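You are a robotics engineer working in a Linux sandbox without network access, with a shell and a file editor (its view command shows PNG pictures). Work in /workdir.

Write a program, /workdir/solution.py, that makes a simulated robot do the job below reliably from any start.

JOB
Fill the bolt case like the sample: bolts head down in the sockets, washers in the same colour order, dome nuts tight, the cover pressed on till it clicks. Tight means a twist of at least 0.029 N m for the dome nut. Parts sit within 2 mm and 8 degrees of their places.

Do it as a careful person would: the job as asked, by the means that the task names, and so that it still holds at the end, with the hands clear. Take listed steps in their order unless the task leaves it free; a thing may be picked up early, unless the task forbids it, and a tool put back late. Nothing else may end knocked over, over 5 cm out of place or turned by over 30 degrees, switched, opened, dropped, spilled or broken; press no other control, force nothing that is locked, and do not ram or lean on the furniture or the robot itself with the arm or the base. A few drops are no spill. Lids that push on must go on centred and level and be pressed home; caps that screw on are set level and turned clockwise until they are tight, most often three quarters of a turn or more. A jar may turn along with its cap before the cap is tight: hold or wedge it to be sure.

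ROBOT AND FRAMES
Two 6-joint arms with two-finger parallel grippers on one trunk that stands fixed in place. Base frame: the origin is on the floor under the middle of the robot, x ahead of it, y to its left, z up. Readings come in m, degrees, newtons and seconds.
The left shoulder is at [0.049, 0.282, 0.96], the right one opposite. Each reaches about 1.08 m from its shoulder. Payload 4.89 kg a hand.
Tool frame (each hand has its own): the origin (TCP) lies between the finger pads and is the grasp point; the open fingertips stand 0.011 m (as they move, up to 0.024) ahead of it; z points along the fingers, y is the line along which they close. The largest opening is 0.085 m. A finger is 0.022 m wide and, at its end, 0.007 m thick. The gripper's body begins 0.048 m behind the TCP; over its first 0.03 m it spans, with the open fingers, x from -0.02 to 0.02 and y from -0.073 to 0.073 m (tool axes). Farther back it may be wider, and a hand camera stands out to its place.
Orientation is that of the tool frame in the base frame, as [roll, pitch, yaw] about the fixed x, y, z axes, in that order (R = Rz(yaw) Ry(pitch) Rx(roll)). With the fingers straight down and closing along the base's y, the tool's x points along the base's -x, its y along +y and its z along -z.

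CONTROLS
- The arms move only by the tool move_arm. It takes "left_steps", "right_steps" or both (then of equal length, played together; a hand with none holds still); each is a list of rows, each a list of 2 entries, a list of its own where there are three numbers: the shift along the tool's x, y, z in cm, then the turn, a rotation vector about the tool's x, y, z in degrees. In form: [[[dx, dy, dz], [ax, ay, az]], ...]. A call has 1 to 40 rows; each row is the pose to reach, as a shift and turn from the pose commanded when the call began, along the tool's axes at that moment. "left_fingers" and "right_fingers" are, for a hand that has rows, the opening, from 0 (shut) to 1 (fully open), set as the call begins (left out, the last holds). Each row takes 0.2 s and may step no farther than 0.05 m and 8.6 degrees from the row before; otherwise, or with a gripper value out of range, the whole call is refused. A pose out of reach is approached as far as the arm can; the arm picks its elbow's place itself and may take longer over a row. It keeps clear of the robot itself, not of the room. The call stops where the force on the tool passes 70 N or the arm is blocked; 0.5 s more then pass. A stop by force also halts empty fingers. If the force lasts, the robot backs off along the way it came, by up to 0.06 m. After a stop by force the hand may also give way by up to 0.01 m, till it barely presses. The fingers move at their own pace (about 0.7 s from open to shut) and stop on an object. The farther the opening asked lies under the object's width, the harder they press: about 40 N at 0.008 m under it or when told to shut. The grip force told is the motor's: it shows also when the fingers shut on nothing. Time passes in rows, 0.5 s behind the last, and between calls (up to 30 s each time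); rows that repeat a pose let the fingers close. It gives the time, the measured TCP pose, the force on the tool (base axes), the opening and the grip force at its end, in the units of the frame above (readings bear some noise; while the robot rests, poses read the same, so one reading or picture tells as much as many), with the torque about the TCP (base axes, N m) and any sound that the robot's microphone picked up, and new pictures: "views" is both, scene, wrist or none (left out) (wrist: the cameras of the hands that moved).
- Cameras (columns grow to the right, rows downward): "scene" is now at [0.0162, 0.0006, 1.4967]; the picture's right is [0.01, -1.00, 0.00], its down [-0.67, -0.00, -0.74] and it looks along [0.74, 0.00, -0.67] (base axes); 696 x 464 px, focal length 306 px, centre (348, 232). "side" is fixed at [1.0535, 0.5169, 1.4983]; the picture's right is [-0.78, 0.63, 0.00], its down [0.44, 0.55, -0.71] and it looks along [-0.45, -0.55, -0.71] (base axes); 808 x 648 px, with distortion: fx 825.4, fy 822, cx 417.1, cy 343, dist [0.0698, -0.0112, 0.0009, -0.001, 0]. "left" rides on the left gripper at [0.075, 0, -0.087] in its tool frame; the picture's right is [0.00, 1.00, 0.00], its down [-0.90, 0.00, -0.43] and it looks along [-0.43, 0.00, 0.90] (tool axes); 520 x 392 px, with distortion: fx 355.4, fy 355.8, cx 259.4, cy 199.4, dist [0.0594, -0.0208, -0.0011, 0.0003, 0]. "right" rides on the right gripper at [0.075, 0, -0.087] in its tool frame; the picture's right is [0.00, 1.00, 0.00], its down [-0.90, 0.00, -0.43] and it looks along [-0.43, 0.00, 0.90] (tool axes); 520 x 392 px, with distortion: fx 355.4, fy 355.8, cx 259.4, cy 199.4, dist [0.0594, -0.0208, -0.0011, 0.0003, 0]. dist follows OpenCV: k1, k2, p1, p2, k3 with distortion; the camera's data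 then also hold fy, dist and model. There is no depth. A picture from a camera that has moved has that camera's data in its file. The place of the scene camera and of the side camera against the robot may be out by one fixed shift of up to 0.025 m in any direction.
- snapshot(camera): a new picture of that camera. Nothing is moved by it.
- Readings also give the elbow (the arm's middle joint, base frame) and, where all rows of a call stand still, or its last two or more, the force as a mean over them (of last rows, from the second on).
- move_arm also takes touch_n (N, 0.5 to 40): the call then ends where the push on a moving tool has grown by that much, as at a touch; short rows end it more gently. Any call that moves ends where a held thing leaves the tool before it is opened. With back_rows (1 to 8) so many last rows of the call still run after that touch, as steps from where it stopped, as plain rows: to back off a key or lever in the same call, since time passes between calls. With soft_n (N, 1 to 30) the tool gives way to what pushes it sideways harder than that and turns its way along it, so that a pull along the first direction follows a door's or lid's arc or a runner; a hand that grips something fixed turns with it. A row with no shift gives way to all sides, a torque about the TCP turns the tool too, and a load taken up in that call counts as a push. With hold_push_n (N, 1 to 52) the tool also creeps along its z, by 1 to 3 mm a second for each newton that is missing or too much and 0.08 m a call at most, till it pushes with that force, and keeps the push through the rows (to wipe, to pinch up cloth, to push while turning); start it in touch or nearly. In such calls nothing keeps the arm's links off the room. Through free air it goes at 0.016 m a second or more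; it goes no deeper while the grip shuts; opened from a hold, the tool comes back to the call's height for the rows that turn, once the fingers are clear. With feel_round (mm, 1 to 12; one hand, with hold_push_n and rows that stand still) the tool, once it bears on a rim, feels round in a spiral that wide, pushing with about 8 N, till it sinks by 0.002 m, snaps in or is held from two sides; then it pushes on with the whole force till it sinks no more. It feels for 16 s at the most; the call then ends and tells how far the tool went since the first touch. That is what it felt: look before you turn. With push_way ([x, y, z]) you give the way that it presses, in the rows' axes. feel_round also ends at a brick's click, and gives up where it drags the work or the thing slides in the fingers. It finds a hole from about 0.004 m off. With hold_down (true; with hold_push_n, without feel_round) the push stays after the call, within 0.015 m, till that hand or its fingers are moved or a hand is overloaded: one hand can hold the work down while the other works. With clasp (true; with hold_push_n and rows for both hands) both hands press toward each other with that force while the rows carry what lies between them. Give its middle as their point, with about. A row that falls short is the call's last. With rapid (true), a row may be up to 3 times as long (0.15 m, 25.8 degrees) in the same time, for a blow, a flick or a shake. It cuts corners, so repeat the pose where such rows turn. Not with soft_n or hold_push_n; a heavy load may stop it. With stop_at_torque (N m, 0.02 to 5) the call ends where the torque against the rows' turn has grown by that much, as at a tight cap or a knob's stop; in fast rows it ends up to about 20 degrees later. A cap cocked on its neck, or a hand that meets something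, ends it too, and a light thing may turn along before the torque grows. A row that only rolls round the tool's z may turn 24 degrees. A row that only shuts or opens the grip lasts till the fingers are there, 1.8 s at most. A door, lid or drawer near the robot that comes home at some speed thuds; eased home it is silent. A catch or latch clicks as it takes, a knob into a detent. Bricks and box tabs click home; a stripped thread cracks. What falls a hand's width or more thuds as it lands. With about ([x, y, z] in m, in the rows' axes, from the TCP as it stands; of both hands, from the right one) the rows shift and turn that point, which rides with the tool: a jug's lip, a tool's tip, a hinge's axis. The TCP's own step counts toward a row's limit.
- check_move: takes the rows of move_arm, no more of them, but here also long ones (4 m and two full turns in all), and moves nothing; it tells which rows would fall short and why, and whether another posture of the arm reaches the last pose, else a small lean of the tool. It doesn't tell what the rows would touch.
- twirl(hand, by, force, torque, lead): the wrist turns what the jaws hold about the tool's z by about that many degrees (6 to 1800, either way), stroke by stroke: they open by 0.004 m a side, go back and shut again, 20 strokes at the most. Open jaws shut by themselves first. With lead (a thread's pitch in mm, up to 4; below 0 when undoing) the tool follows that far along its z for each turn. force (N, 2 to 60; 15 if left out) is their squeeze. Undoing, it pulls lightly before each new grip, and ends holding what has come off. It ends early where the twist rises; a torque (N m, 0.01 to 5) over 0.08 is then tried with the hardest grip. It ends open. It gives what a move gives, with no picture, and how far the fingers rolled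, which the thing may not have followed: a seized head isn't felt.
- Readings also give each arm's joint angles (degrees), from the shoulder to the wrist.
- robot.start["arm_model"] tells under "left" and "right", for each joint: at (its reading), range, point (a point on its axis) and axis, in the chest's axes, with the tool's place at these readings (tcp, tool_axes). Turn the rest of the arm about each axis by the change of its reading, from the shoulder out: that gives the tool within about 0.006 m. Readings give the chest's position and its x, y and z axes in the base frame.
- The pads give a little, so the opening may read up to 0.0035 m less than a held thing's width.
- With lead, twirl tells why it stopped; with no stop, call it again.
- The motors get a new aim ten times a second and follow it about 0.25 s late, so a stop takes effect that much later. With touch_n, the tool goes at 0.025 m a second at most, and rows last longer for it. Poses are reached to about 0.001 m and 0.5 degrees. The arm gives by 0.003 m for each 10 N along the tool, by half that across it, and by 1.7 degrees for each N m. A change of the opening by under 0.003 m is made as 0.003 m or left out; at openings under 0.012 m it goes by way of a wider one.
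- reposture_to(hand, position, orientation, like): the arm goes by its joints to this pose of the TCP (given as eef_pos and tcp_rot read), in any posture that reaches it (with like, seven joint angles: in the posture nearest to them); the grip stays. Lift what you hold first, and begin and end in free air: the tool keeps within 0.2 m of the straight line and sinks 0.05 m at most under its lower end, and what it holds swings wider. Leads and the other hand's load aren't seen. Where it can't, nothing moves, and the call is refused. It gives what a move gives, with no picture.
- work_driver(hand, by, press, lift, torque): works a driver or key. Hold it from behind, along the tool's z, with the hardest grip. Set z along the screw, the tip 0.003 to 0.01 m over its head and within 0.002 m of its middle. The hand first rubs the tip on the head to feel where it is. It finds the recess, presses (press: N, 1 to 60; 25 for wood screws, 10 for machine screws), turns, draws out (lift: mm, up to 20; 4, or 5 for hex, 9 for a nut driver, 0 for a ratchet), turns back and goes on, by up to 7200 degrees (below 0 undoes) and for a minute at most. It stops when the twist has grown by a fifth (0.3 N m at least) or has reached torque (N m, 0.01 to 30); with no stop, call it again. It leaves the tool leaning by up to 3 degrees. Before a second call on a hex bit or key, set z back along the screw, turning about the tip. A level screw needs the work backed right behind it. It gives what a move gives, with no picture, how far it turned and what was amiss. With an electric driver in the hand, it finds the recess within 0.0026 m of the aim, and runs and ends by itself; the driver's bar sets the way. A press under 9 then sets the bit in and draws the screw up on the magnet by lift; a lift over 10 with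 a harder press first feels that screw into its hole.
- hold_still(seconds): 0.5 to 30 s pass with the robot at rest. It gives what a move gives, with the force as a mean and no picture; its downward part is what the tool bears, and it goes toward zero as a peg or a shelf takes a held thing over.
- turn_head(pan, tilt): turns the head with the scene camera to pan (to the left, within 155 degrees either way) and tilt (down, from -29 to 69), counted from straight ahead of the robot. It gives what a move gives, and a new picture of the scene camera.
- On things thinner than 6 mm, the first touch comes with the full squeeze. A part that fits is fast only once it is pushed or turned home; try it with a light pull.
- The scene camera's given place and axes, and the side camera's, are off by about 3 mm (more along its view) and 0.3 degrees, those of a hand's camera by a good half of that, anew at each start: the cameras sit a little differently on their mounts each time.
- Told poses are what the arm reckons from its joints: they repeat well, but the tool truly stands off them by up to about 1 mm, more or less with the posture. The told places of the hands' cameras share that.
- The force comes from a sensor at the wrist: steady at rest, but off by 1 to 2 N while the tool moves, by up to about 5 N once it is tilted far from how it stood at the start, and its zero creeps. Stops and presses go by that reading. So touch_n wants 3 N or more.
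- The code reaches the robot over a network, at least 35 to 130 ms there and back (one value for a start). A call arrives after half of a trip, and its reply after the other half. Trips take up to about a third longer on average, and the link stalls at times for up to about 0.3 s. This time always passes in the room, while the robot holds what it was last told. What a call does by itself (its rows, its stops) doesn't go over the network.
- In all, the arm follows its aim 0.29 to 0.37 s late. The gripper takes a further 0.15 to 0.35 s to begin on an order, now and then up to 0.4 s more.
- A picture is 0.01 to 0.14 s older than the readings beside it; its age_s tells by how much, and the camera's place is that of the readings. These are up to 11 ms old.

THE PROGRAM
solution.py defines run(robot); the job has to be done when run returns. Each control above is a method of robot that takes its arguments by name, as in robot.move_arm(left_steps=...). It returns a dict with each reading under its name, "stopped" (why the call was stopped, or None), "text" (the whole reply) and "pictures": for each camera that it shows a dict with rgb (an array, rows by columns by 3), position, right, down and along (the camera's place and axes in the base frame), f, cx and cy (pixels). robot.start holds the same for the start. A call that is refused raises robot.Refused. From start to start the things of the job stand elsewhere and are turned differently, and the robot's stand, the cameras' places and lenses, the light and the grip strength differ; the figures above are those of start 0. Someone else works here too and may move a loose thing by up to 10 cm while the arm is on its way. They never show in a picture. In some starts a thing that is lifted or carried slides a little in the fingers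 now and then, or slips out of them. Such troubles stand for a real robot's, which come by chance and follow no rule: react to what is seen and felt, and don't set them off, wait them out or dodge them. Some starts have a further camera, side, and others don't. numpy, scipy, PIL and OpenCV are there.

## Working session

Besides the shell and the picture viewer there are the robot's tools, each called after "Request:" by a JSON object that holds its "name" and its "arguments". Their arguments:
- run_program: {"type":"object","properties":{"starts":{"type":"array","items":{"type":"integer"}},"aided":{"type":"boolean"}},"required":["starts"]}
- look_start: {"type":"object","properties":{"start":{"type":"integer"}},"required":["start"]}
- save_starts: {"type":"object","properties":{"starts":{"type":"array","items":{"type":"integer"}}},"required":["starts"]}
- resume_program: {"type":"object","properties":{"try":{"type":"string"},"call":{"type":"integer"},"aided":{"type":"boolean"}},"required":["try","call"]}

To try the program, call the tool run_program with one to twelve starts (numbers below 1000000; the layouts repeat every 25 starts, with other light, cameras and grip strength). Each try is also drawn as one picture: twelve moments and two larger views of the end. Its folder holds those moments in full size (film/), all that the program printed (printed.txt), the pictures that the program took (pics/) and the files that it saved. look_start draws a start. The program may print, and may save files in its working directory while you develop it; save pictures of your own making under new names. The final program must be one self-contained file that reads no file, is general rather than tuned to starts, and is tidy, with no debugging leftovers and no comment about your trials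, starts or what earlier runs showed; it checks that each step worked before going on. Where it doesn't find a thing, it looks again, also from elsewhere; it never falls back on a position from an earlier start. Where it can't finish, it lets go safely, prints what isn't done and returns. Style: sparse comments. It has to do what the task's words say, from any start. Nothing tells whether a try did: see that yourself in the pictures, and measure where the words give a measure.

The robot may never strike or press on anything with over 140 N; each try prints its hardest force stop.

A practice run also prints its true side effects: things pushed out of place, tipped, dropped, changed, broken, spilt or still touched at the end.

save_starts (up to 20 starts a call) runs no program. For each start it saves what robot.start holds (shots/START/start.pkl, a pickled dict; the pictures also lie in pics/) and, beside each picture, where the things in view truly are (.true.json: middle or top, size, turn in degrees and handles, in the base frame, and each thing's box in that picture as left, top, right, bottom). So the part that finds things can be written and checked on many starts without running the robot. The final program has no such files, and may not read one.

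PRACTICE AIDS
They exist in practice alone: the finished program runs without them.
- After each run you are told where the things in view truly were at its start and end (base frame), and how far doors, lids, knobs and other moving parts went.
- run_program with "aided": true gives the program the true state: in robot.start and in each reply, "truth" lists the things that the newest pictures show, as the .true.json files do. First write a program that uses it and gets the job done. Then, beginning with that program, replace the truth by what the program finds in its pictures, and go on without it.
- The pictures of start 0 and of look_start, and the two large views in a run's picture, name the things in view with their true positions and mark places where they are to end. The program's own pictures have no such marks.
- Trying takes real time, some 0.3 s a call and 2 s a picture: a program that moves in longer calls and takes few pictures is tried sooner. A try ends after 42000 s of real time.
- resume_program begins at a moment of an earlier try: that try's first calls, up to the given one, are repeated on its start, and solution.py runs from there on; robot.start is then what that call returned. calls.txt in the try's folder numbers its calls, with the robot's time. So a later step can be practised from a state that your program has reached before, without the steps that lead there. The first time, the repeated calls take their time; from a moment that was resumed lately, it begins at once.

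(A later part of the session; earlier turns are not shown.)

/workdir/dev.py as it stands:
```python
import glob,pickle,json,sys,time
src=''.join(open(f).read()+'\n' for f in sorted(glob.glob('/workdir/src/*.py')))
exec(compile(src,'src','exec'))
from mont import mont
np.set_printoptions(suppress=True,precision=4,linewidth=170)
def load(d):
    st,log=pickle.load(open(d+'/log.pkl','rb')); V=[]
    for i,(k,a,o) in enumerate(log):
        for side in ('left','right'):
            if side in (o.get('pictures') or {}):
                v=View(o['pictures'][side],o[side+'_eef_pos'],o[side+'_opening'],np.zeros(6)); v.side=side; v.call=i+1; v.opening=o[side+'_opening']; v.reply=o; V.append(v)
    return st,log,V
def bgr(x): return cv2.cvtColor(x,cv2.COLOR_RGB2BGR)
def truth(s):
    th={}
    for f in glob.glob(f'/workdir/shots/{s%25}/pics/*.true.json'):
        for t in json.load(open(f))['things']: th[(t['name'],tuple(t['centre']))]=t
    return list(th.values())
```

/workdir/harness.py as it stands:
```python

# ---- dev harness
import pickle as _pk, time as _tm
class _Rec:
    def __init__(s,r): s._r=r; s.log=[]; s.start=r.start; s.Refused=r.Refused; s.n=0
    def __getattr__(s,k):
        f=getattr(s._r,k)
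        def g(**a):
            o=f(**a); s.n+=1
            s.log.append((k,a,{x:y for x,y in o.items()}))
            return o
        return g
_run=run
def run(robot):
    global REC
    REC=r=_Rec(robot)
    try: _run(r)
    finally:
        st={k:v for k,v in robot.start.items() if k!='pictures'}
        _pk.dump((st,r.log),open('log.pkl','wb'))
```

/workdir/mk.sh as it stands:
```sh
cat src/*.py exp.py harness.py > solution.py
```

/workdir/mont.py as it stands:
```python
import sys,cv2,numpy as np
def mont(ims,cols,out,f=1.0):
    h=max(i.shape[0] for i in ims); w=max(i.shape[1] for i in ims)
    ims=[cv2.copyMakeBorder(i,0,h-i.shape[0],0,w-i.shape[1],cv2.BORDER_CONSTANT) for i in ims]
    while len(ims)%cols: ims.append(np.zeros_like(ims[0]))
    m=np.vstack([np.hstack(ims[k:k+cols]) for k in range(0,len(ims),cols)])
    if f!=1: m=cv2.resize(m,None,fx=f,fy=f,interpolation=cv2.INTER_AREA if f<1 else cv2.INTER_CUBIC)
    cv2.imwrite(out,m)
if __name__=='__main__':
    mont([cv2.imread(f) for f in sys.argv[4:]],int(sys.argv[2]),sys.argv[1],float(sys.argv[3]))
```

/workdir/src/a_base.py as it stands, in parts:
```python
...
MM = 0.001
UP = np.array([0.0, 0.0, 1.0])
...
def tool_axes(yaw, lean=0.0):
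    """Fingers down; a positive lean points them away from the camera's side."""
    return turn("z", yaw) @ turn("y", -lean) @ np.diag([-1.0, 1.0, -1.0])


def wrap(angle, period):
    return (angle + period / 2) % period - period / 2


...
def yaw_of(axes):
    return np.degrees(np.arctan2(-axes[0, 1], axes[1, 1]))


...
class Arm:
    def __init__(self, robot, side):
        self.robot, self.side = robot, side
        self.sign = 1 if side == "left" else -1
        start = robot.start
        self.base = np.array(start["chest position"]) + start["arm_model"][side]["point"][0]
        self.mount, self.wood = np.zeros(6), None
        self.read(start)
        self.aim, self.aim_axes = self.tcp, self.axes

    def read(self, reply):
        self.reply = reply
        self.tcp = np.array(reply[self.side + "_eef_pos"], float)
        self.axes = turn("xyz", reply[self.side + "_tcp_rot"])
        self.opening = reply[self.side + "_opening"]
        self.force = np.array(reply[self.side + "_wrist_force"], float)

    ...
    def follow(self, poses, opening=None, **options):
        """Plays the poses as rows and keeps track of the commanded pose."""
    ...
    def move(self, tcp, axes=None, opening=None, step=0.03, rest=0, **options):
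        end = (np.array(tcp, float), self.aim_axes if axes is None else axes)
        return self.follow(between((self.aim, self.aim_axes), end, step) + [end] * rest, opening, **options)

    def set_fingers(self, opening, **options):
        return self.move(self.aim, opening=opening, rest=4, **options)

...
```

```bash
cd /workdir && tail -14 runs/008_start0/calls.txt; cat > t3.py <<'E'
from dev import *
st,log,V=load('runs/008_start0')
V=[v for v in V if v.call>31]
ims=[]
for v in V:
    im=bgr(v.rgb)[100:392,130:390].copy(); cv2.putText(im,str(v.call),(5,15),0,0.5,(255,255,255),1); ims.append(im)
mont(ims[:6]+ims[12:18]+ims[24:30],6,'v/a.png',1.2)
print(st['arm_model']['left']['point'][0],st['arm_model']['right']['point'][0])
E
python t3.py
```

```text
98 252.4 s move_arm
99 253.4 s move_arm
100 254.6 s move_arm
101 255.6 s move_arm
102 256.8 s move_arm
103 259.0 s move_arm
104 310.9 s twirl
105 311.0 s snapshot
106 363.3 s twirl
107 363.4 s snapshot
108 401.1 s twirl
109 401.2 s snapshot
110 403.0 s move_arm
111 404.2 s move_armTraceback (most recent call last):
  File "/workdir/t3.py", line 2, in <module>
    st,log,V=load('runs/008_start0')
             ~~~~^^^^^^^^^^^^^^^^^^^
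  File "/workdir/dev.py", line 11, in load
    v=View(o['pictures'][side],o[side+'_eef_pos'],o[side+'_opening'],np.zeros(6)); v.side=side; v.call=i+1; v.opening=o[side+'_opening']; v.reply=o; V.append(v)
                               ~^^^^^^^^^^^^^^^^^
KeyError: 'right_eef_pos'
```

View /workdir/v/a.png

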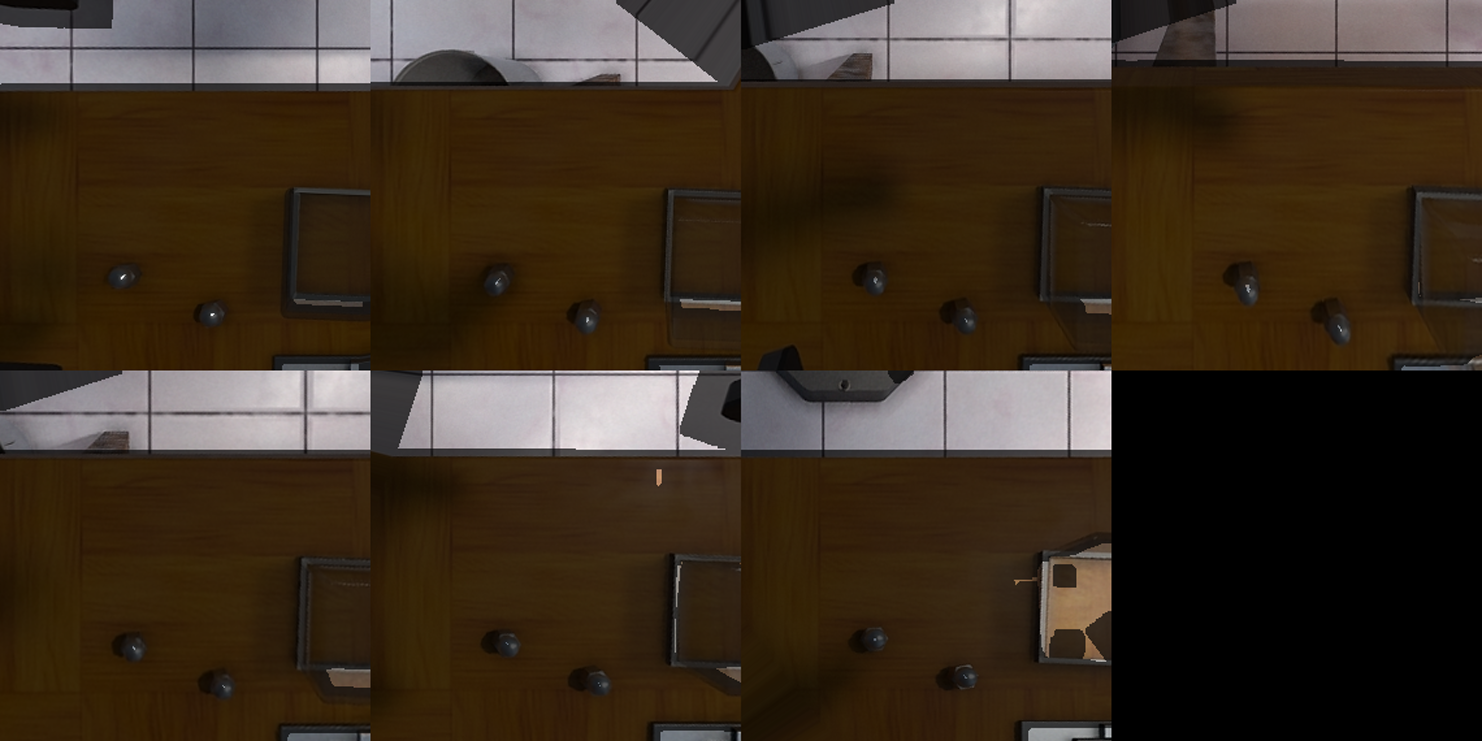

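```bash
cd /workdir && sed -i "s/if side in (o.get('pictures') or {}):/if side in (o.get('pictures') or {}) and side+'_eef_pos' in o:/" dev.py && python t3.py
```

```text
[0.06, 0.42, 0.0] [0.06, -0.42, 0.0]
```

View /workdir/v/a.png

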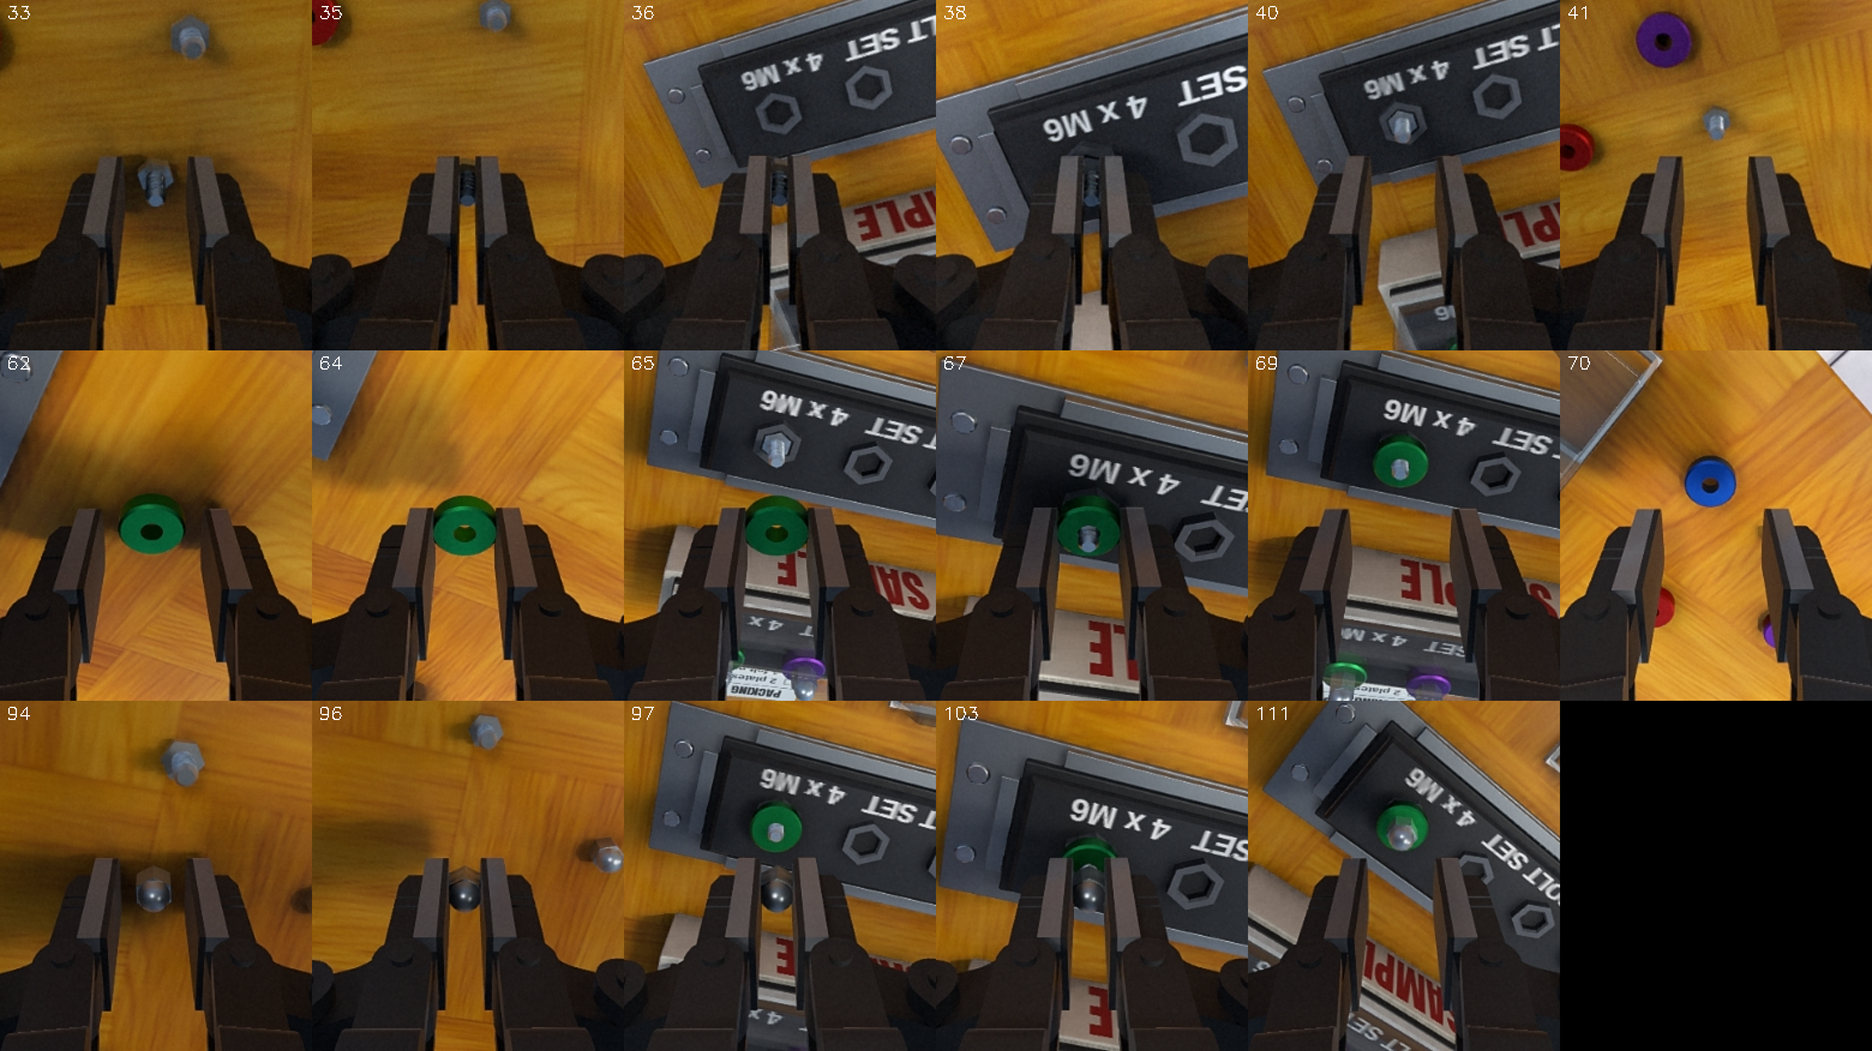

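```bash
cd /workdir && cp exp.py exp1.py && cat > exp.py <<'E'

def tr(arm, name=None):
    out=[]
    for t in (arm.reply.get("truth") or []):
        if isinstance(t,dict) and np.linalg.norm(np.array(t['centre'])[:2]-arm.tcp[:2])<0.03: out.append((t['name'][-6:],t['centre'],t['yaw'],t['tilt']))
    return out
KN=('clock','left_','right_','chest','head')
def show(arm,tag):
    r=arm.reply
    extra=[l for l in r['text'].split('\n') if not l.startswith(KN) and not l.startswith('truth')]
    print(tag,'t',r['clock'],'tcp',np.round(arm.tcp*1000,1),'yaw %.1f'%yaw_of(arm.axes),'op %.1f'%(arm.opening*1000),'F',arm.force,'M',r[arm.side+'_moment'],'ff',r[arm.side+'_finger_force'],[e[:90] for e in extra],tr(arm))
def mk(robot,side):
    robot.start['arm_model']={'left':{'point':[[0.06,0.42,0]]},'right':{'point':[[0.06,-0.42,0]]}}
    return Arm(robot,side)
def run(robot):
    np.set_printoptions(suppress=True,precision=4,linewidth=170)
    arm=mk(robot,'right')
    at=np.array([0.8002,-0.0618,0.8495])
    arm.move(at+UP*3*MM,tool_axes(33+30-60))
    arm.move(at,rest=2,views='wrist'); show(arm,'start')
    arm.set_fingers(6*MM,views='wrist'); show(arm,'grip')
    y=3
    for k in range(16):
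        y-=3
        arm.move(at,tool_axes(y),rest=3,views='wrist'); show(arm,'turn %d'%y)
        print('   ',{k:v for k,v in arm.reply.items() if 'mean' in k and 'right' in k})
E
sh mk.sh
```

```text
(no output)
```

Request:
{"name": "resume_program", "arguments": {"try": "008_start0", "call": 110, "aided": true}}

```text
start 0: the program ran to its end; ended at 435 s after 19 calls; force stops 0; side effects: sets nut3 is still touched; picture: runs/009_start0/film.png
truly, at the start (base frame, m): short plate bolt middle [0.772, 0.265, 0.808], turned 87.0 degrees; blue trim washer middle [0.706, 0.177, 0.803], turned 92.0 degrees; short plate bolt middle [0.742, -0.201, 0.808], turned 65.0 degrees; red trim washer middle [0.768, 0.203, 0.803], turned 68.0 degrees; short plate bolt middle [0.817, 0.252, 0.808], turned -137.0 degrees; purple trim washer middle [0.736, 0.255, 0.803], turned -92.0 degrees; short plate bolt middle [0.705, 0.217, 0.808], turned 70.0 degrees; green trim washer middle [0.811, 0.146, 0.803], turned 136.0 degrees; dome nut middle [0.778, -0.147, 0.806], turned -98.0 degrees; dome nut middle [0.867, -0.206, 0.806], turned 45.0 degrees; dome nut middle [0.912, -0.23, 0.806], turned 61.0 degrees; dome nut middle [0.782, -0.201, 0.806], turned 43.0 degrees; clear case cover middle [0.716, 0.051, 0.817], turned -86.0 degrees; bolt case tray middle [0.8, -0.005, 0.81], turned -90.0 degrees; finished sample middle [0.895, -0.005, 0.834], turned -90.0 degrees
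truly, at the end (base frame, m): short plate bolt middle [0.801, 0.052, 0.821], turned 90.0 degrees; blue trim washer middle [0.8, 0.052, 0.82], turned 77.0 degrees; short plate bolt middle [0.742, -0.201, 0.808], turned 65.0 degrees; red trim washer middle [0.768, 0.203, 0.803], turned 68.0 degrees; short plate bolt middle [0.8, -0.062, 0.821], turned 165.0 degrees; purple trim washer middle [0.736, 0.255, 0.803], turned -92.0 degrees; short plate bolt middle [0.705, 0.217, 0.808], turned 70.0 degrees; green trim washer middle [0.801, -0.062, 0.82], turned 82.0 degrees; dome nut middle [0.778, -0.147, 0.806], turned -98.0 degrees; dome nut middle [0.867, -0.206, 0.806], turned 45.0 degrees; dome nut middle [0.912, -0.23, 0.806], turned 61.0 degrees; dome nut middle [0.8, -0.062, 0.829], turned -14.0 degrees; clear case cover middle [0.716, 0.051, 0.817], turned -86.0 degrees; bolt case tray middle [0.8, -0.005, 0.81], turned -90.0 degrees; finished sample middle [0.895, -0.005, 0.834], turned -90.0 degrees; packing slip middle [0.985, -0.045, 0.8], turned -87.0 degrees
truly, parts that move: parcel scale tare button slides from 0 (shut) to 2 (open) mm: -0 at the start, -0 to -0 on the way, -0 at the end
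 3.56]}
turn -27 t 424.9 tcp [800.3 -61.4 849.6] yaw -27.2 op 9.9 F [-1.7 -1.1  4.1] M [0.09, 0.09, 0.01] ff 23.6 ["right joints allow a turn about the tool's z of: [130.0, -210.0]"] [('e bolt', [0.801, -0.062, 0.821], -177.0, 0), ('washer', [0.801, -0.062, 0.82], 100.0, 0), ('me nut', [0.801, -0.062, 0.829], 3.0, 0)]
    {'right_mean force': [-1.69, -1.01, 4.08]}
turn -30 t 426.5 tcp [800.  -61.6 849.6] yaw -30.0 op 9.9 F [ 0.2 -0.9  3.3] M [0.09, 0.01, 0.02] ff 24.6 ["right joints allow a turn about the tool's z of: [120.0, -220.0]"] [('e bolt', [0.8, -0.062, 0.821], -179.0, 0), ('washer', [0.801, -0.062, 0.82], 97.0, 0), ('me nut', [0.8, -0.062, 0.829], 1.0, 0)]
    {'right_mean force': [-0.29, -1.0, 3.35]}
turn -33 t 428.1 tcp [800.3 -61.4 849.5] yaw -33.1 op 9.9 F [-1.9 -0.3  3.6] M [-0.01, 0.08, -0.01] ff 23.4 ["right joints allow a turn about the tool's z of: [120.0, -220.0]"] [('e bolt', [0.801, -0.062, 0.821], 178.0, 0), ('washer', [0.801, -0.062, 0.82], 94.0, 0), ('me nut', [0.801, -0.062, 0.829], -2.0, 0)]
    {'right_mean force': [-1.94, -0.31, 3.62]}
turn -36 t 429.7 tcp [799.9 -61.4 849.5] yaw -36.0 op 9.9 F [-0.5 -1.1  2.7] M [0.1, 0.21, -0.01] ff 24.2 ["right joints allow a turn about the tool's z of: [120.0, -220.0]"] [('e bolt', [0.8, -0.062, 0.821], 175.0, 0), ('washer', [0.801, -0.062, 0.82], 91.0, 0), ('me nut', [0.8, -0.062, 0.829], -5.0, 0)]
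    {'right_mean force': [-0.63, -1.05, 2.89]}
turn -39 t 431.4 tcp [800.2 -61.6 849.5] yaw -39.0 op 9.9 F [-2.   0.6  3.3] M [0.14, 0.0, -0.02] ff 23.5 ["right joints allow a turn about the tool's z of: [120.0, -230.0]"] [('e bolt', [0.8, -0.062, 0.821], 172.0, 0), ('washer', [0.801, -0.062, 0.82], 88.0, 0), ('me nut', [0.8, -0.062, 0.829], -8.0, 0)]
    {'right_mean force': [-1.91, 0.59, 3.49]}
turn -42 t 433.0 tcp [800.4 -61.5 849.5] yaw -42.1 op 9.9 F [-0.9 -0.5  3.6] M [0.04, 0.2, -0.02] ff 23.6 ["right joints allow a turn about the tool's z of: [110.0, -230.0]"] [('e bolt', [0.801, -0.062, 0.821], 168.0, 0), ('washer', [0.801, -0.062, 0.82], 85.0, 0), ('me nut', [0.801, -0.062, 0.829], -11.0, 0)]
    {'right_mean force': [-0.84, -0.61, 3.6]}
turn -45 t 434.6 tcp [799.9 -61.4 849.5] yaw -45.0 op 9.9 F [-1.2 -1.4  3.5] M [0.15, 0.08, -0.03] ff 23.6 ["right joints allow a turn about the tool's z of: [110.0, -230.0]"] [('e bolt', [0.8, -0.062, 0.821], 165.0, 0), ('washer', [0.801, -0.062, 0.82], 82.0, 0), ('me nut', [0.8, -0.062, 0.829], -14.0, 0)]
    {'right_mean force': [-1.3, -1.19, 3.55]}
```

```bash
cd /workdir && grep -v mean runs/009_start0/printed.txt | sed 's/\["right joints[^"]*"\]//' | cut -c1-260
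```

```text
start t 406.3 tcp [799.8 -61.9 849.8] yaw 3.2 op 20.0 F [ 0.4 -0.1  1.3] M [-0.03, 0.07, 0.01] ff 0.1  [('e bolt', [0.8, -0.062, 0.821], -148.0, 0), ('washer', [0.801, -0.062, 0.82], 129.0, 0), ('me nut', [0.8, -0.062, 0.829], 33.0, 0)]
grip t 408.7 tcp [799.8 -61.9 849.9] yaw 3.2 op 9.9 F [ 0.4 -0.1  1.2] M [-0.01, 0.07, 0.01] ff 24.3  [('e bolt', [0.8, -0.062, 0.821], -148.0, 1), ('washer', [0.801, -0.062, 0.82], 129.0, 1), ('me nut', [0.8, -0.062, 0.829], 33.0, 1)]
turn 0 t 410.3 tcp [800.3 -61.8 849.9] yaw 0.1 op 9.9 F [-0.2 -0.7  0.5] M [0.06, 0.02, 0.02] ff 23.9  [('e bolt', [0.801, -0.062, 0.821], -151.0, 1), ('washer', [0.801, -0.062, 0.82], 126.0, 1), ('me nut', [0.801, -0.062, 0.829], 30.0, 1)]
turn -3 t 411.9 tcp [800.2 -61.8 849.9] yaw -3.1 op 9.9 F [ 0.2 -1.   0. ] M [0.04, 0.09, 0.01] ff 24.1  [('e bolt', [0.8, -0.062, 0.821], -154.0, 1), ('washer', [0.801, -0.062, 0.82], 123.0, 1), ('me nut', [0.8, -0.062, 0.829], 27.0, 1)]
turn -6 t 413.5 tcp [800.1 -61.9 849.9] yaw -5.9 op 9.9 F [-0.6 -1.4  0.7] M [0.14, -0.02, 0.01] ff 24.4  [('e bolt', [0.8, -0.062, 0.821], -157.0, 1), ('washer', [0.801, -0.062, 0.82], 120.0, 1), ('me nut', [0.8, -0.062, 0.829], 24.0, 1)]
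turn -9 t 415.2 tcp [800.1 -61.9 849.8] yaw -9.2 op 9.9 F [-0.1 -0.7  3. ] M [0.05, 0.03, 0.02] ff 24.1  [('e bolt', [0.8, -0.062, 0.821], -160.0, 1), ('washer', [0.801, -0.062, 0.82], 117.0, 1), ('me nut', [0.8, -0.062, 0.829], 21.0, 1)]
turn -12 t 416.8 tcp [800.  -61.8 849.7] yaw -11.8 op 9.9 F [ 0.5 -1.2  2.5] M [0.12, 0.1, 0.02] ff 24.4  [('e bolt', [0.8, -0.062, 0.821], -163.0, 1), ('washer', [0.801, -0.062, 0.82], 114.0, 1), ('me nut', [0.8, -0.062, 0.829], 18.0, 1)]
turn -15 t 418.4 tcp [800.  -61.8 849.7] yaw -15.0 op 9.9 F [-0.5 -0.6  2.5] M [0.03, -0.05, 0.01] ff 23.9  [('e bolt', [0.8, -0.062, 0.821], -166.0, 1), ('washer', [0.801, -0.062, 0.82], 111.0, 1), ('me nut', [0.8, -0.062, 0.829], 15.0, 1)]
turn -18 t 420.0 tcp [799.9 -61.7 849.7] yaw -18.1 op 9.9 F [ 1.  -1.4  3.9] M [0.18, 0.1, 0.01] ff 23.8  [('e bolt', [0.8, -0.062, 0.821], -168.0, 1), ('washer', [0.801, -0.062, 0.82], 109.0, 1), ('me nut', [0.8, -0.062, 0.829], 12.0, 1)]
turn -21 t 421.6 tcp [800.3 -61.6 849.6] yaw -20.9 op 9.9 F [-1.3 -0.9  3.9] M [0.07, 0.06, 0.03] ff 24.3  [('e bolt', [0.8, -0.062, 0.821], -171.0, 0), ('washer', [0.801, -0.062, 0.82], 106.0, 0), ('me nut', [0.8, -0.062, 0.829], 10.0, 0)]
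turn -24 t 423.2 tcp [800.  -61.6 849.6] yaw -24.2 op 9.9 F [-0.1 -0.2  3.6] M [0.02, -0.03, 0.01] ff 24.0  [('e bolt', [0.8, -0.062, 0.821], -174.0, 0), ('washer', [0.801, -0.062, 0.82], 103.0, 0), ('me nut', [0.8, -0.062, 0.829], 6.0, 0)]
turn -27 t 424.9 tcp [800.3 -61.4 849.6] yaw -27.2 op 9.9 F [-1.7 -1.1  4.1] M [0.09, 0.09, 0.01] ff 23.6  [('e bolt', [0.801, -0.062, 0.821], -177.0, 0), ('washer', [0.801, -0.062, 0.82], 100.0, 0), ('me nut', [0.801, -0.062, 0.829], 3.0, 0)]
turn -30 t 426.5 tcp [800.  -61.6 849.6] yaw -30.0 op 9.9 F [ 0.2 -0.9  3.3] M [0.09, 0.01, 0.02] ff 24.6  [('e bolt', [0.8, -0.062, 0.821], -179.0, 0), ('washer', [0.801, -0.062, 0.82], 97.0, 0), ('me nut', [0.8, -0.062, 0.829], 1.0, 0)]
turn -33 t 428.1 tcp [800.3 -61.4 849.5] yaw -33.1 op 9.9 F [-1.9 -0.3  3.6] M [-0.01, 0.08, -0.01] ff 23.4  [('e bolt', [0.801, -0.062, 0.821], 178.0, 0), ('washer', [0.801, -0.062, 0.82], 94.0, 0), ('me nut', [0.801, -0.062, 0.829], -2.0, 0)]
turn -36 t 429.7 tcp [799.9 -61.4 849.5] yaw -36.0 op 9.9 F [-0.5 -1.1  2.7] M [0.1, 0.21, -0.01] ff 24.2  [('e bolt', [0.8, -0.062, 0.821], 175.0, 0), ('washer', [0.801, -0.062, 0.82], 91.0, 0), ('me nut', [0.8, -0.062, 0.829], -5.0, 0)]
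turn -39 t 431.4 tcp [800.2 -61.6 849.5] yaw -39.0 op 9.9 F [-2.   0.6  3.3] M [0.14, 0.0, -0.02] ff 23.5  [('e bolt', [0.8, -0.062, 0.821], 172.0, 0), ('washer', [0.801, -0.062, 0.82], 88.0, 0), ('me nut', [0.8, -0.062, 0.829], -8.0, 0)]
turn -42 t 433.0 tcp [800.4 -61.5 849.5] yaw -42.1 op 9.9 F [-0.9 -0.5  3.6] M [0.04, 0.2, -0.02] ff 23.6  [('e bolt', [0.801, -0.062, 0.821], 168.0, 0), ('washer', [0.801, -0.062, 0.82], 85.0, 0), ('me nut', [0.801, -0.062, 0.829], -11.0, 0)]
turn -45 t 434.6 tcp [799.9 -61.4 849.5] yaw -45.0 op 9.9 F [-1.2 -1.4  3.5] M [0.15, 0.08, -0.03] ff 23.6  [('e bolt', [0.8, -0.062, 0.821], 165.0, 0), ('washer', [0.801, -0.062, 0.82], 82.0, 0), ('me nut', [0.8, -0.062, 0.829], -14.0, 0)]
```

```bash
cd /workdir && cat > t3.py <<'E'
from dev import *
st,log,V=load('runs/008_start0')
for i,(k,a,o) in enumerate(log):
    if i>=100:
        print(i+1,k,[(t['name'][-6:],t['centre'],t['yaw'],t['tilt'],t['foot_top_z']) for t in o.get('truth') or [] if abs(t['centre'][1]+0.062)<0.005 and t['centre'][0]<.85])
print(log[107][2].keys())
print(log[107][2]['text'])
print(log[109][2]['text'])
st,log,V=load('runs/009_start0')
ims=[]
for v in V:
    im=bgr(v.rgb)[200:330,195:325].copy(); ims.append(im)
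mont(ims[:12],6,'v/a.png',2.2)
E
python t3.py | cut -c1-400
```

```text
101 move_arm [('e bolt', [0.8, -0.062, 0.821], -151.0, 0, [0.813, 0.829]), ('washer', [0.8, -0.062, 0.82], 123.0, 0, [0.817, 0.823]), ('me nut', [0.8, -0.062, 0.843], 44.0, 0, [0.837, 0.849])]
102 move_arm [('e bolt', [0.8, -0.062, 0.821], -151.0, 0, [0.813, 0.829]), ('washer', [0.8, -0.062, 0.82], 123.0, 0, [0.817, 0.823]), ('me nut', [0.8, -0.062, 0.837], 44.0, 0, [0.831, 0.843])]
103 move_arm [('e bolt', [0.8, -0.062, 0.821], -151.0, 0, [0.813, 0.829]), ('washer', [0.8, -0.062, 0.82], 123.0, 0, [0.817, 0.823]), ('me nut', [0.8, -0.062, 0.834], 44.0, 0, [0.828, 0.84])]
104 twirl [('e bolt', [0.8, -0.062, 0.821], -155.0, 0, [0.813, 0.829]), ('washer', [0.8, -0.062, 0.82], 118.0, 0, [0.817, 0.823]), ('me nut', [0.8, -0.062, 0.832], 48.0, 0, [0.826, 0.838])]
105 snapshot [('e bolt', [0.8, -0.062, 0.821], -155.0, 0, [0.813, 0.829]), ('washer', [0.8, -0.062, 0.82], 118.0, 0, [0.817, 0.823]), ('me nut', [0.8, -0.062, 0.832], 48.0, 0, [0.826, 0.838])]
106 twirl [('e bolt', [0.8, -0.062, 0.821], -155.0, 0, [0.813, 0.829]), ('washer', [0.801, -0.062, 0.82], 121.0, 0, [0.817, 0.823]), ('me nut', [0.8, -0.062, 0.83], 48.0, 0, [0.824, 0.836])]
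107 snapshot [('e bolt', [0.8, -0.062, 0.821], -155.0, 0, [0.813, 0.829]), ('washer', [0.801, -0.062, 0.82], 121.0, 0, [0.817, 0.823]), ('me nut', [0.8, -0.062, 0.83], 48.0, 0, [0.824, 0.836])]
108 twirl [('e bolt', [0.8, -0.062, 0.821], -148.0, 0, [0.813, 0.829]), ('washer', [0.801, -0.062, 0.82], 129.0, 0, [0.817, 0.823]), ('me nut', [0.8, -0.062, 0.829], 33.0, 0, [0.823, 0.835])]
109 snapshot [('e bolt', [0.8, -0.062, 0.821], -148.0, 0, [0.813, 0.829]), ('washer', [0.801, -0.062, 0.82], 129.0, 0, [0.817, 0.823]), ('me nut', [0.8, -0.062, 0.829], 33.0, 0, [0.823, 0.835])]
110 move_arm [('e bolt', [0.8, -0.062, 0.821], -148.0, 0, [0.813, 0.829]), ('washer', [0.801, -0.062, 0.82], 129.0, 0, [0.817, 0.823]), ('me nut', [0.8, -0.062, 0.829], 33.0, 0, [0.823, 0.835])]
111 move_arm [('e bolt', [0.8, -0.062, 0.821], -148.0, 0, [0.813, 0.829]), ('washer', [0.801, -0.062, 0.82], 129.0, 0, [0.817, 0.823]), ('me nut', [0.8, -0.062, 0.829], 33.0, 0, [0.823, 0.835])]
dict_keys(['stopped', 'text', 'clock', 'left_eef_pos', 'left_tcp_rot', 'left_wrist_force', 'left_mean force', 'left_moment', 'left_opening', 'left_finger_force', 'left_joint angles', 'left_elbow', 'right_eef_pos', 'right_tcp_rot', 'right_wrist_force', 'right_mean force', 'right_moment', 'right_opening', 'right_finger_force', 'right_joint angles', 'right_elbow', 'chest position', 'chest axes', 'hea
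clock: 401.1
left_eef_pos: [0.5407, 0.4198, 1.0609]
left_tcp_rot: [179.8, -0.3, 179.7]
left_wrist_force: [0.2, 0.4, 0.4]
left_mean force: [0.19, 0.27, 0.38]
left_moment: [-0.04, 0.0, -0.01]
left_opening: 0.02
left_finger_force: 0.1
left_joint angles: [-16.0, -2.8, 0.0, 104.7, 101.7, 90.2, -16.4]
left_elbow: [0.042, 0.408, 1.384]
right_eef_pos: [0.7999, -0.061, 0.8506]
right_tcp_rot: [-178.7, 0.2, -139.9]
right_wrist_force: [0.1, -1.0, 0.5]
right_mean force: [0.26, -0.98, 0.58]
right_moment: [0.1, 0.05, -0.02]
right_opening: 0.016
right_finger_force: 0.1
right_joint angles: [16.9, 52.7, 0.0, 56.0, 109.4, 91.2, -23.2]
right_elbow: [0.3821, -0.315, 1.217]
chest position: [0.0001, -0.0002, 0.96]
chest axes: [[1.0, 0.0, 0.0], [0.0, 1.0, 0.0], [0.0, 0.0, 1.0]]
head pan, tilt: [0.4, 42.0]
fingers rolled: 381.0
strokes: 5
stopped: the twist at the wrist rose to the torque asked for
clock: 403.0
left_eef_pos: [0.5407, 0.4198, 1.0609]
left_tcp_rot: [179.8, -0.3, 179.7]
left_wrist_force: [0.0, 0.2, 0.2]
left_mean force: [0.16, 0.25, 0.39]
left_moment: [-0.01, -0.01, 0.0]
left_opening: 0.02
left_finger_force: 0.0
left_joint angles: [-16.0, -2.8, 0.0, 104.7, 101.7, 90.2, -16.4]
left_elbow: [0.042, 0.408, 1.384]
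right_eef_pos: [0.7999, -0.061, 0.8506]
right_tcp_rot: [-178.7, 0.2, -139.9]
right_wrist_force: [0.3, -0.8, 0.8]
right_mean force: [0.27, -0.96, 0.63]
right_moment: [0.09, 0.07, -0.02]
right_opening: 0.02
right_finger_force: 0.0
right_joint angles: [16.9, 52.7, 0.0, 56.0, 109.4, 91.2, -23.2]
right_elbow: [0.3821, -0.315, 1.217]
right joints allow a turn about the tool's z of: [190.0, -150.0]
chest position: [0.0001, -0.0002, 0.96]
chest axes: [[1.0, 0.0, 0.0], [0.0, 1.0, 0.0], [0.0, 0.0, 1.0]]
head pan, tilt: [0.4, 42.0]
```

```bash
cd /workdir && python - <<'E'
s=open('exp.py').read()
s=s[:s.index('def run(robot)')]
s=s.replace("not l.startswith('truth')]","not l.startswith('truth') and 'joints allow' not in l]")
s+='''def yaws(arm): return [t[2] for t in tr(arm)]
def run(robot):
    np.set_printoptions(suppress=True,precision=4,linewidth=170)
    arm=mk(robot,'right')
    at=np.array([0.8002,-0.0618,0.8502])
    arm.move(at+UP*3*MM,tool_axes(63))
    arm.move(at,rest=2,views='wrist')
    def meas(tag,n=10):
        M=[]
        for i in range(n):
            arm.read(robot.hold_still(seconds=0.5)); M.append(arm.reply['right_moment'])
        print(tag,'yaw %.1f'%yaw_of(arm.axes),'Mz %.3f sd %.3f'%(np.mean(M,0)[2],np.std(M,0)[2]),arm.reply['right_mean force'],yaws(arm))
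    meas('free')
    arm.set_fingers(6*MM); meas('grip')
    y=63
    for k in range(16):
        y-=4
        arm.move(at,tool_axes(y),rest=1); meas('turn')
    for tq in (0.02,0.03,0.04,0.05):
        arm.move(at,tool_axes(y),rest=1)
        y0=yaw_of(arm.aim_axes)
        arm.follow([(at,tool_axes(y0-2*k)) for k in range(1,31)],stop_at_torque=tq); print(tq,str(arm.reply['stopped'])[:80]); meas('stop',4)
        arm.move(at,tool_axes(y0),rest=1); meas('back',4)
    arm.set_fingers(20*MM); meas('open')
'''
open('exp.py','w').write(s)
E
sh mk.sh
```

```text
(no output)
```

Request:
{"name": "resume_program", "arguments": {"try": "008_start0", "call": 110, "aided": true}}

```text
start 0: the program ran to its end; ended at 700 s after 254 calls; force stops 0; side effects: none; picture: runs/010_start0/film.png
truly, at the start (base frame, m): short plate bolt middle [0.772, 0.265, 0.808], turned 87.0 degrees; blue trim washer middle [0.706, 0.177, 0.803], turned 92.0 degrees; short plate bolt middle [0.742, -0.201, 0.808], turned 65.0 degrees; red trim washer middle [0.768, 0.203, 0.803], turned 68.0 degrees; short plate bolt middle [0.817, 0.252, 0.808], turned -137.0 degrees; purple trim washer middle [0.736, 0.255, 0.803], turned -92.0 degrees; short plate bolt middle [0.705, 0.217, 0.808], turned 70.0 degrees; green trim washer middle [0.811, 0.146, 0.803], turned 136.0 degrees; dome nut middle [0.778, -0.147, 0.806], turned -98.0 degrees; dome nut middle [0.867, -0.206, 0.806], turned 45.0 degrees; dome nut middle [0.912, -0.23, 0.806], turned 61.0 degrees; dome nut middle [0.782, -0.201, 0.806], turned 43.0 degrees; clear case cover middle [0.716, 0.051, 0.817], turned -86.0 degrees; bolt case tray middle [0.8, -0.005, 0.81], turned -90.0 degrees; finished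 sample middle [0.895, -0.005, 0.834], turned -90.0 degrees
truly, at the end (base frame, m): short plate bolt middle [0.801, 0.052, 0.821], turned 90.0 degrees; blue trim washer middle [0.8, 0.053, 0.82], turned 77.0 degrees; red trim washer middle [0.768, 0.203, 0.803], turned 68.0 degrees; purple trim washer middle [0.736, 0.255, 0.803], turned -92.0 degrees; short plate bolt middle [0.705, 0.217, 0.808], turned 70.0 degrees; green trim washer middle [0.801, -0.062, 0.82], turned 63.0 degrees; dome nut middle [0.778, -0.147, 0.806], turned -98.0 degrees; dome nut middle [0.867, -0.206, 0.806], turned 45.0 degrees; dome nut middle [0.912, -0.23, 0.806], turned 61.0 degrees; dome nut middle [0.8, -0.062, 0.829], turned -31.0 degrees; clear case cover middle [0.716, 0.051, 0.817], turned -86.0 degrees; bolt case tray middle [0.8, -0.005, 0.81], turned -90.0 degrees; finished sample middle [0.895, -0.005, 0.834], turned -90.0 degrees; packing slip middle [0.985, -0.045, 0.8], turned -87.0 degrees; parcel scale tare button middle [0.969, 0.075, 0.819], slid to -0.0 (shut 0.0, open 0.002); ink pad middle [1.03, -0.185, 0.808], turned -90.0 degrees
truly, parts that move: parcel scale tare button slides from 0 (shut) to 2 (open) mm: -0 at the start, -0 to -0 on the way, -0 at the end
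free yaw 63.0 Mz 0.008 sd 0.004 [-0.28, -0.7, 0.64] [129.0, 33.0]
grip yaw 63.0 Mz 0.005 sd 0.005 [-0.21, -0.68, 0.61] [129.0, 33.0]
turn yaw 58.9 Mz 0.012 sd 0.004 [0.33, -0.69, 0.34] [125.0, 29.0]
turn yaw 55.1 Mz 0.008 sd 0.004 [-0.34, -0.91, 0.13] [121.0, 25.0]
turn yaw 51.0 Mz 0.013 sd 0.005 [-0.19, -0.54, 0.16] [117.0, 21.0]
turn yaw 47.2 Mz 0.019 sd 0.005 [0.11, -1.81, 0.17] [114.0, 18.0]
turn yaw 43.1 Mz 0.018 sd 0.004 [-0.51, -1.13, 3.22] [110.0, 13.0]
turn yaw 38.9 Mz 0.020 sd 0.000 [-0.75, -0.08, 0.57] [106.0, 9.0]
turn yaw 35.0 Mz 0.009 sd 0.005 [-0.09, -1.33, 0.73] [102.0, 5.0]
turn yaw 30.9 Mz -0.005 sd 0.005 [0.1, -0.81, 0.67] [98.0, 1.0]
turn yaw 26.9 Mz 0.002 sd 0.004 [-0.22, -0.9, 2.94] [94.0, -3.0]
turn yaw 23.0 Mz -0.029 sd 0.003 [-0.78, -0.72, 2.7] [89.0, -7.0]
turn yaw 19.0 Mz -0.022 sd 0.004 [-0.37, -0.29, 3.04] [83.0, -11.0]
turn yaw 15.1 Mz -0.011 sd 0.003 [-0.2, -0.38, 3.62] [79.0, -15.0]
turn yaw 11.0 Mz -0.008 sd 0.006 [-0.26, -0.93, 2.95] [75.0, -19.0]
turn yaw 6.9 Mz 0.010 sd 0.004 [-0.03, -0.41, 3.67] [71.0, -23.0]
turn yaw 3.1 Mz -0.008 sd 0.004 [-0.67, -0.85, 3.53] [67.0, -27.0]
turn yaw -1.1 Mz -0.016 sd 0.005 [0.11, -1.24, 2.84] [63.0, -31.0]
0.02 stopped in row 3 (right hand): the torque grew by the amount asked; the commande
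stop yaw -2.0 Mz 0.010 sd 0.000 [0.3, -1.66, 0.53] [62.0, -32.0]
back yaw -1.0 Mz -0.007 sd 0.004 [-0.3, -0.75, 0.54] [63.0, -31.0]
0.03 stopped in row 3 (right hand): the torque grew by the amount asked; the commande
stop yaw -4.8 Mz -0.003 sd 0.008 [-0.22, -0.71, 0.78] [59.0, -35.0]
back yaw -1.1 Mz -0.010 sd 0.000 [-0.34, -0.91, 0.46] [63.0, -31.0]
0.04 stopped in row 7 (right hand): the torque grew by the amount asked; the commande
stop yaw -11.1 Mz -0.003 sd 0.004 [-0.1, -1.06, 0.25] [53.0, -41.0]
back yaw -1.0 Mz -0.025 sd 0.005 [-0.53, -0.46, 0.47] [63.0, -31.0]
0.05 stopped in row 5 (right hand): the torque grew by the amount asked; the commande
stop yaw -6.4 Mz 0.013 sd 0.004 [0.06, -0.5, -0.14] [58.0, -36.0]
back yaw -1.0 Mz -0.013 sd 0.004 [0.23, -0.41, 0.27] [63.0, -31.0]
open yaw -1.0 Mz -0.010 sd 0.004 [0.18, -0.12, 0.23] [63.0, -31.0]
```

```bash
cd /workdir && python - <<'E'
s=open('exp.py').read()
s=s[:s.index('def run(robot)')]
s+='''def run(robot):
    np.set_printoptions(suppress=True,precision=4,linewidth=170)
    arm=mk(robot,'right')
    at=np.array([0.8002,-0.0618,0.8505])
    def state():
        t=robot.snapshot(camera='right')['truth']
        y={n['name'][-3:]:n for n in t if np.linalg.norm(np.array(n['centre'][:2])-at[:2])<0.01}
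        return y
    for by,tq in [(240,0.02),(60,0.02),(60,0.02),(120,0.02),(120,0.025),(120,0.03),(120,0.035),(120,0.04),(120,0.05),(120,0.06),(120,0.08),(120,0.12)]:
        arm.move(at+UP*25*MM,tool_axes(15),opening=0.02)
        y=state()
        print('   ',{k:(v['yaw'],v['tilt'],v['centre'][2]) for k,v in y.items()}, 'rel',(y['nut']['yaw']-y['olt']['yaw'])%360 if 'olt' in y else None)
        arm.move(at+UP*25*MM,tool_axes(wrap(y['nut']['yaw']+30-15,60)+15))
        arm.move(at,rest=1)
        r=robot.twirl(hand='right',by=by,lead=1.0,torque=tq,force=20); arm.read(r); arm.aim,arm.aim_axes=arm.tcp,arm.axes
        print(by,tq,r.get('fingers rolled'),r.get('strokes'),r['stopped'],r['clock'],[l for l in r['text'].split('\\n') if 'sound' in l or 'heard' in l])
    arm.move(at+UP*25*MM,tool_axes(15),opening=0.02)
    y=state(); print('   ',{k:(v['yaw'],v['tilt'],v['centre'][2]) for k,v in y.items()})
'''
open('exp.py','w').write(s)
E
sh mk.sh
```

```text
(no output)
```

Request:
{"name": "resume_program", "arguments": {"try": "008_start0", "call": 106, "aided": true}}

```text
start 0: the program ran to its end; ended at 585 s after 62 calls; force stops 0; side effects: none; picture: runs/011_start0/film.png
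truly, at the start (base frame, m): short plate bolt middle [0.772, 0.265, 0.808], turned 87.0 degrees; blue trim washer middle [0.706, 0.177, 0.803], turned 92.0 degrees; short plate bolt middle [0.742, -0.201, 0.808], turned 65.0 degrees; red trim washer middle [0.768, 0.203, 0.803], turned 68.0 degrees; short plate bolt middle [0.817, 0.252, 0.808], turned -137.0 degrees; purple trim washer middle [0.736, 0.255, 0.803], turned -92.0 degrees; short plate bolt middle [0.705, 0.217, 0.808], turned 70.0 degrees; green trim washer middle [0.811, 0.146, 0.803], turned 136.0 degrees; dome nut middle [0.778, -0.147, 0.806], turned -98.0 degrees; dome nut middle [0.867, -0.206, 0.806], turned 45.0 degrees; dome nut middle [0.912, -0.23, 0.806], turned 61.0 degrees; dome nut middle [0.782, -0.201, 0.806], turned 43.0 degrees; clear case cover middle [0.716, 0.051, 0.817], turned -86.0 degrees; bolt case tray middle [0.8, -0.005, 0.81], turned -90.0 degrees; finished sample middle [0.895, -0.005, 0.834], turned -90.0 degrees
truly, at the end (base frame, m): short plate bolt middle [0.8, 0.052, 0.821], turned 90.0 degrees; blue trim washer middle [0.799, 0.052, 0.82], turned 77.0 degrees; short plate bolt middle [0.742, -0.201, 0.808], turned 65.0 degrees; red trim washer middle [0.768, 0.203, 0.803], turned 68.0 degrees; short plate bolt middle [0.8, -0.062, 0.821], turned -146.0 degrees; purple trim washer middle [0.736, 0.255, 0.803], turned -92.0 degrees; short plate bolt middle [0.705, 0.217, 0.808], turned 70.0 degrees; green trim washer middle [0.8, -0.062, 0.82], turned 127.0 degrees; dome nut middle [0.778, -0.147, 0.806], turned -98.0 degrees; dome nut middle [0.867, -0.206, 0.806], turned 45.0 degrees; dome nut middle [0.912, -0.23, 0.806], turned 61.0 degrees; dome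 nut middle [0.8, -0.062, 0.829], turned 37.0 degrees; clear case cover middle [0.716, 0.051, 0.817], turned -86.0 degrees; bolt case tray middle [0.8, -0.005, 0.81], turned -90.0 degrees; finished sample middle [0.895, -0.005, 0.834], turned -90.0 degrees; packing slip middle [0.985, -0.045, 0.8], turned -87.0 degrees
truly, parts that move: parcel scale tare button slides from 0 (shut) to 2 (open) mm: -0 at the start, -0 to -0 on the way, -0 at the end
    {'olt': (-155.0, 0, 0.821), 'her': (121.0, 0, 0.82), 'nut': (48.0, 0, 0.83)} rel 203.0
240 0.02 240.0 3 None 387.3 []
    {'olt': (-155.0, 0, 0.821), 'her': (121.0, 0, 0.82), 'nut': (172.0, 0, 0.83)} rel 327.0
60 0.02 60.0 1 None 399.1 []
    {'olt': (-155.0, 0, 0.821), 'her': (120.0, 0, 0.82), 'nut': (114.0, 0, 0.83)} rel 269.0
60 0.02 60.0 1 None 411.1 []
    {'olt': (-156.0, 0, 0.821), 'her': (120.0, 0, 0.82), 'nut': (56.0, 0, 0.829)} rel 212.0
120 0.02 13.0 2 the twist at the wrist rose to the torque asked for 428.8 []
    {'olt': (-153.0, 0, 0.821), 'her': (123.0, 0, 0.82), 'nut': (45.0, 0, 0.829)} rel 198.0
120 0.025 14.0 2 the twist at the wrist rose to the torque asked for 445.9 []
    {'olt': (-147.0, 0, 0.821), 'her': (128.0, 0, 0.82), 'nut': (45.0, 0, 0.829)} rel 192.0
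120 0.03 8.0 2 the twist at the wrist rose to the torque asked for 462.9 []
    {'olt': (-146.0, 0, 0.821), 'her': (129.0, 0, 0.82), 'nut': (42.0, 0, 0.829)} rel 188.0
120 0.035 23.0 2 the twist at the wrist rose to the torque asked for 480.0 []
    {'olt': (-146.0, 0, 0.821), 'her': (127.0, 0, 0.82), 'nut': (38.0, 0, 0.829)} rel 184.0
120 0.04 23.0 2 the twist at the wrist rose to the torque asked for 497.1 []
    {'olt': (-147.0, 0, 0.821), 'her': (126.0, 0, 0.82), 'nut': (37.0, 0, 0.829)} rel 184.0
120 0.05 37.0 2 the twist at the wrist rose to the torque asked for 515.8 []
    {'olt': (-148.0, 0, 0.821), 'her': (125.0, 0, 0.82), 'nut': (36.0, 0, 0.829)} rel 184.0
120 0.06 120.0 4 None 547.5 []
    {'olt': (93.0, 0, 0.821), 'her': (6.0, 0, 0.82), 'nut': (-78.0, 0, 0.829)} rel 189.0
120 0.08 120.0 2 None 564.6 []
    {'olt': (-26.0, 0, 0.821), 'her': (-113.0, 0, 0.82), 'nut': (158.0, 0, 0.829)} rel 184.0
120 0.12 120.0 2 None 580.4 []
    {'olt': (-146.0, 0, 0.821), 'her': (127.0, 0, 0.82), 'nut': (37.0, 0, 0.829)}
```

```bash
cd /workdir && python - <<'E'
s=open('exp.py').read()
s=s[:s.index('def run(robot)')]
s+='''def run(robot):
    np.set_printoptions(suppress=True,precision=4,linewidth=170)
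    arm=mk(robot,'right')
    at=np.array([0.8002,-0.0618,0.8500])
    def state():
        t=robot.snapshot(camera='right')['truth']
        y={n['name'][-3:]:n for n in t if np.linalg.norm(np.array(n['centre'][:2])-at[:2])<0.01}
        return y
    def mz(n=6):
        M=[]
        for i in range(n):
            arm.read(robot.hold_still(seconds=0.5)); M.append(arm.reply['right_moment'][2])
        return np.mean(M)
    for push,by in [(0,10),(0,15),(0,20),(0,25),(5,20),(10,20),(15,20),(20,20),(20,60),(30,60),(45,60),(45,60)]:
        arm.move(at+UP*25*MM,tool_axes(15),opening=0.02)
        y=state()
        print('   ',{k:(v['yaw'],v['tilt'],v['centre'][2]) for k,v in y.items()}, 'rel',(y['nut']['yaw']-y['olt']['yaw'])%360 if 'olt' in y else None)
        y0=wrap(y['nut']['yaw']+30-35,60)+35
        arm.move(at+UP*25*MM,tool_axes(y0))
        arm.move(at,rest=1)
        arm.set_fingers(0)
        o={}
        if push:
            o=dict(hold_push_n=push)
            arm.move(arm.aim,rest=5,**o); show(arm,'push')
        p=arm.aim
        arm.follow([(p,tool_axes(y0-k)) for k in np.arange(5,by+1,5)],**o); show(arm,'turned')
        a=mz()
        r=robot.move_arm(right_steps=[[[0,0,0],[0,0,0]]]*5,right_fingers=0.2); arm.read(r); arm.aim,arm.aim_axes=arm.tcp,arm.axes
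        b=mz()
        print(push,by,'Mz held %.3f free %.3f diff %.3f'%(a,b,a-b))
    arm.move(at+UP*25*MM,tool_axes(15),opening=0.02)
    y=state(); print('   ',{k:(v['yaw'],v['tilt'],v['centre'][2]) for k,v in y.items()})
'''
s=s.replace(",tr(arm))",",[t[2] for t in tr(arm)])")
open('exp.py','w').write(s)
E
sh mk.sh
```

```text
(no output)
```

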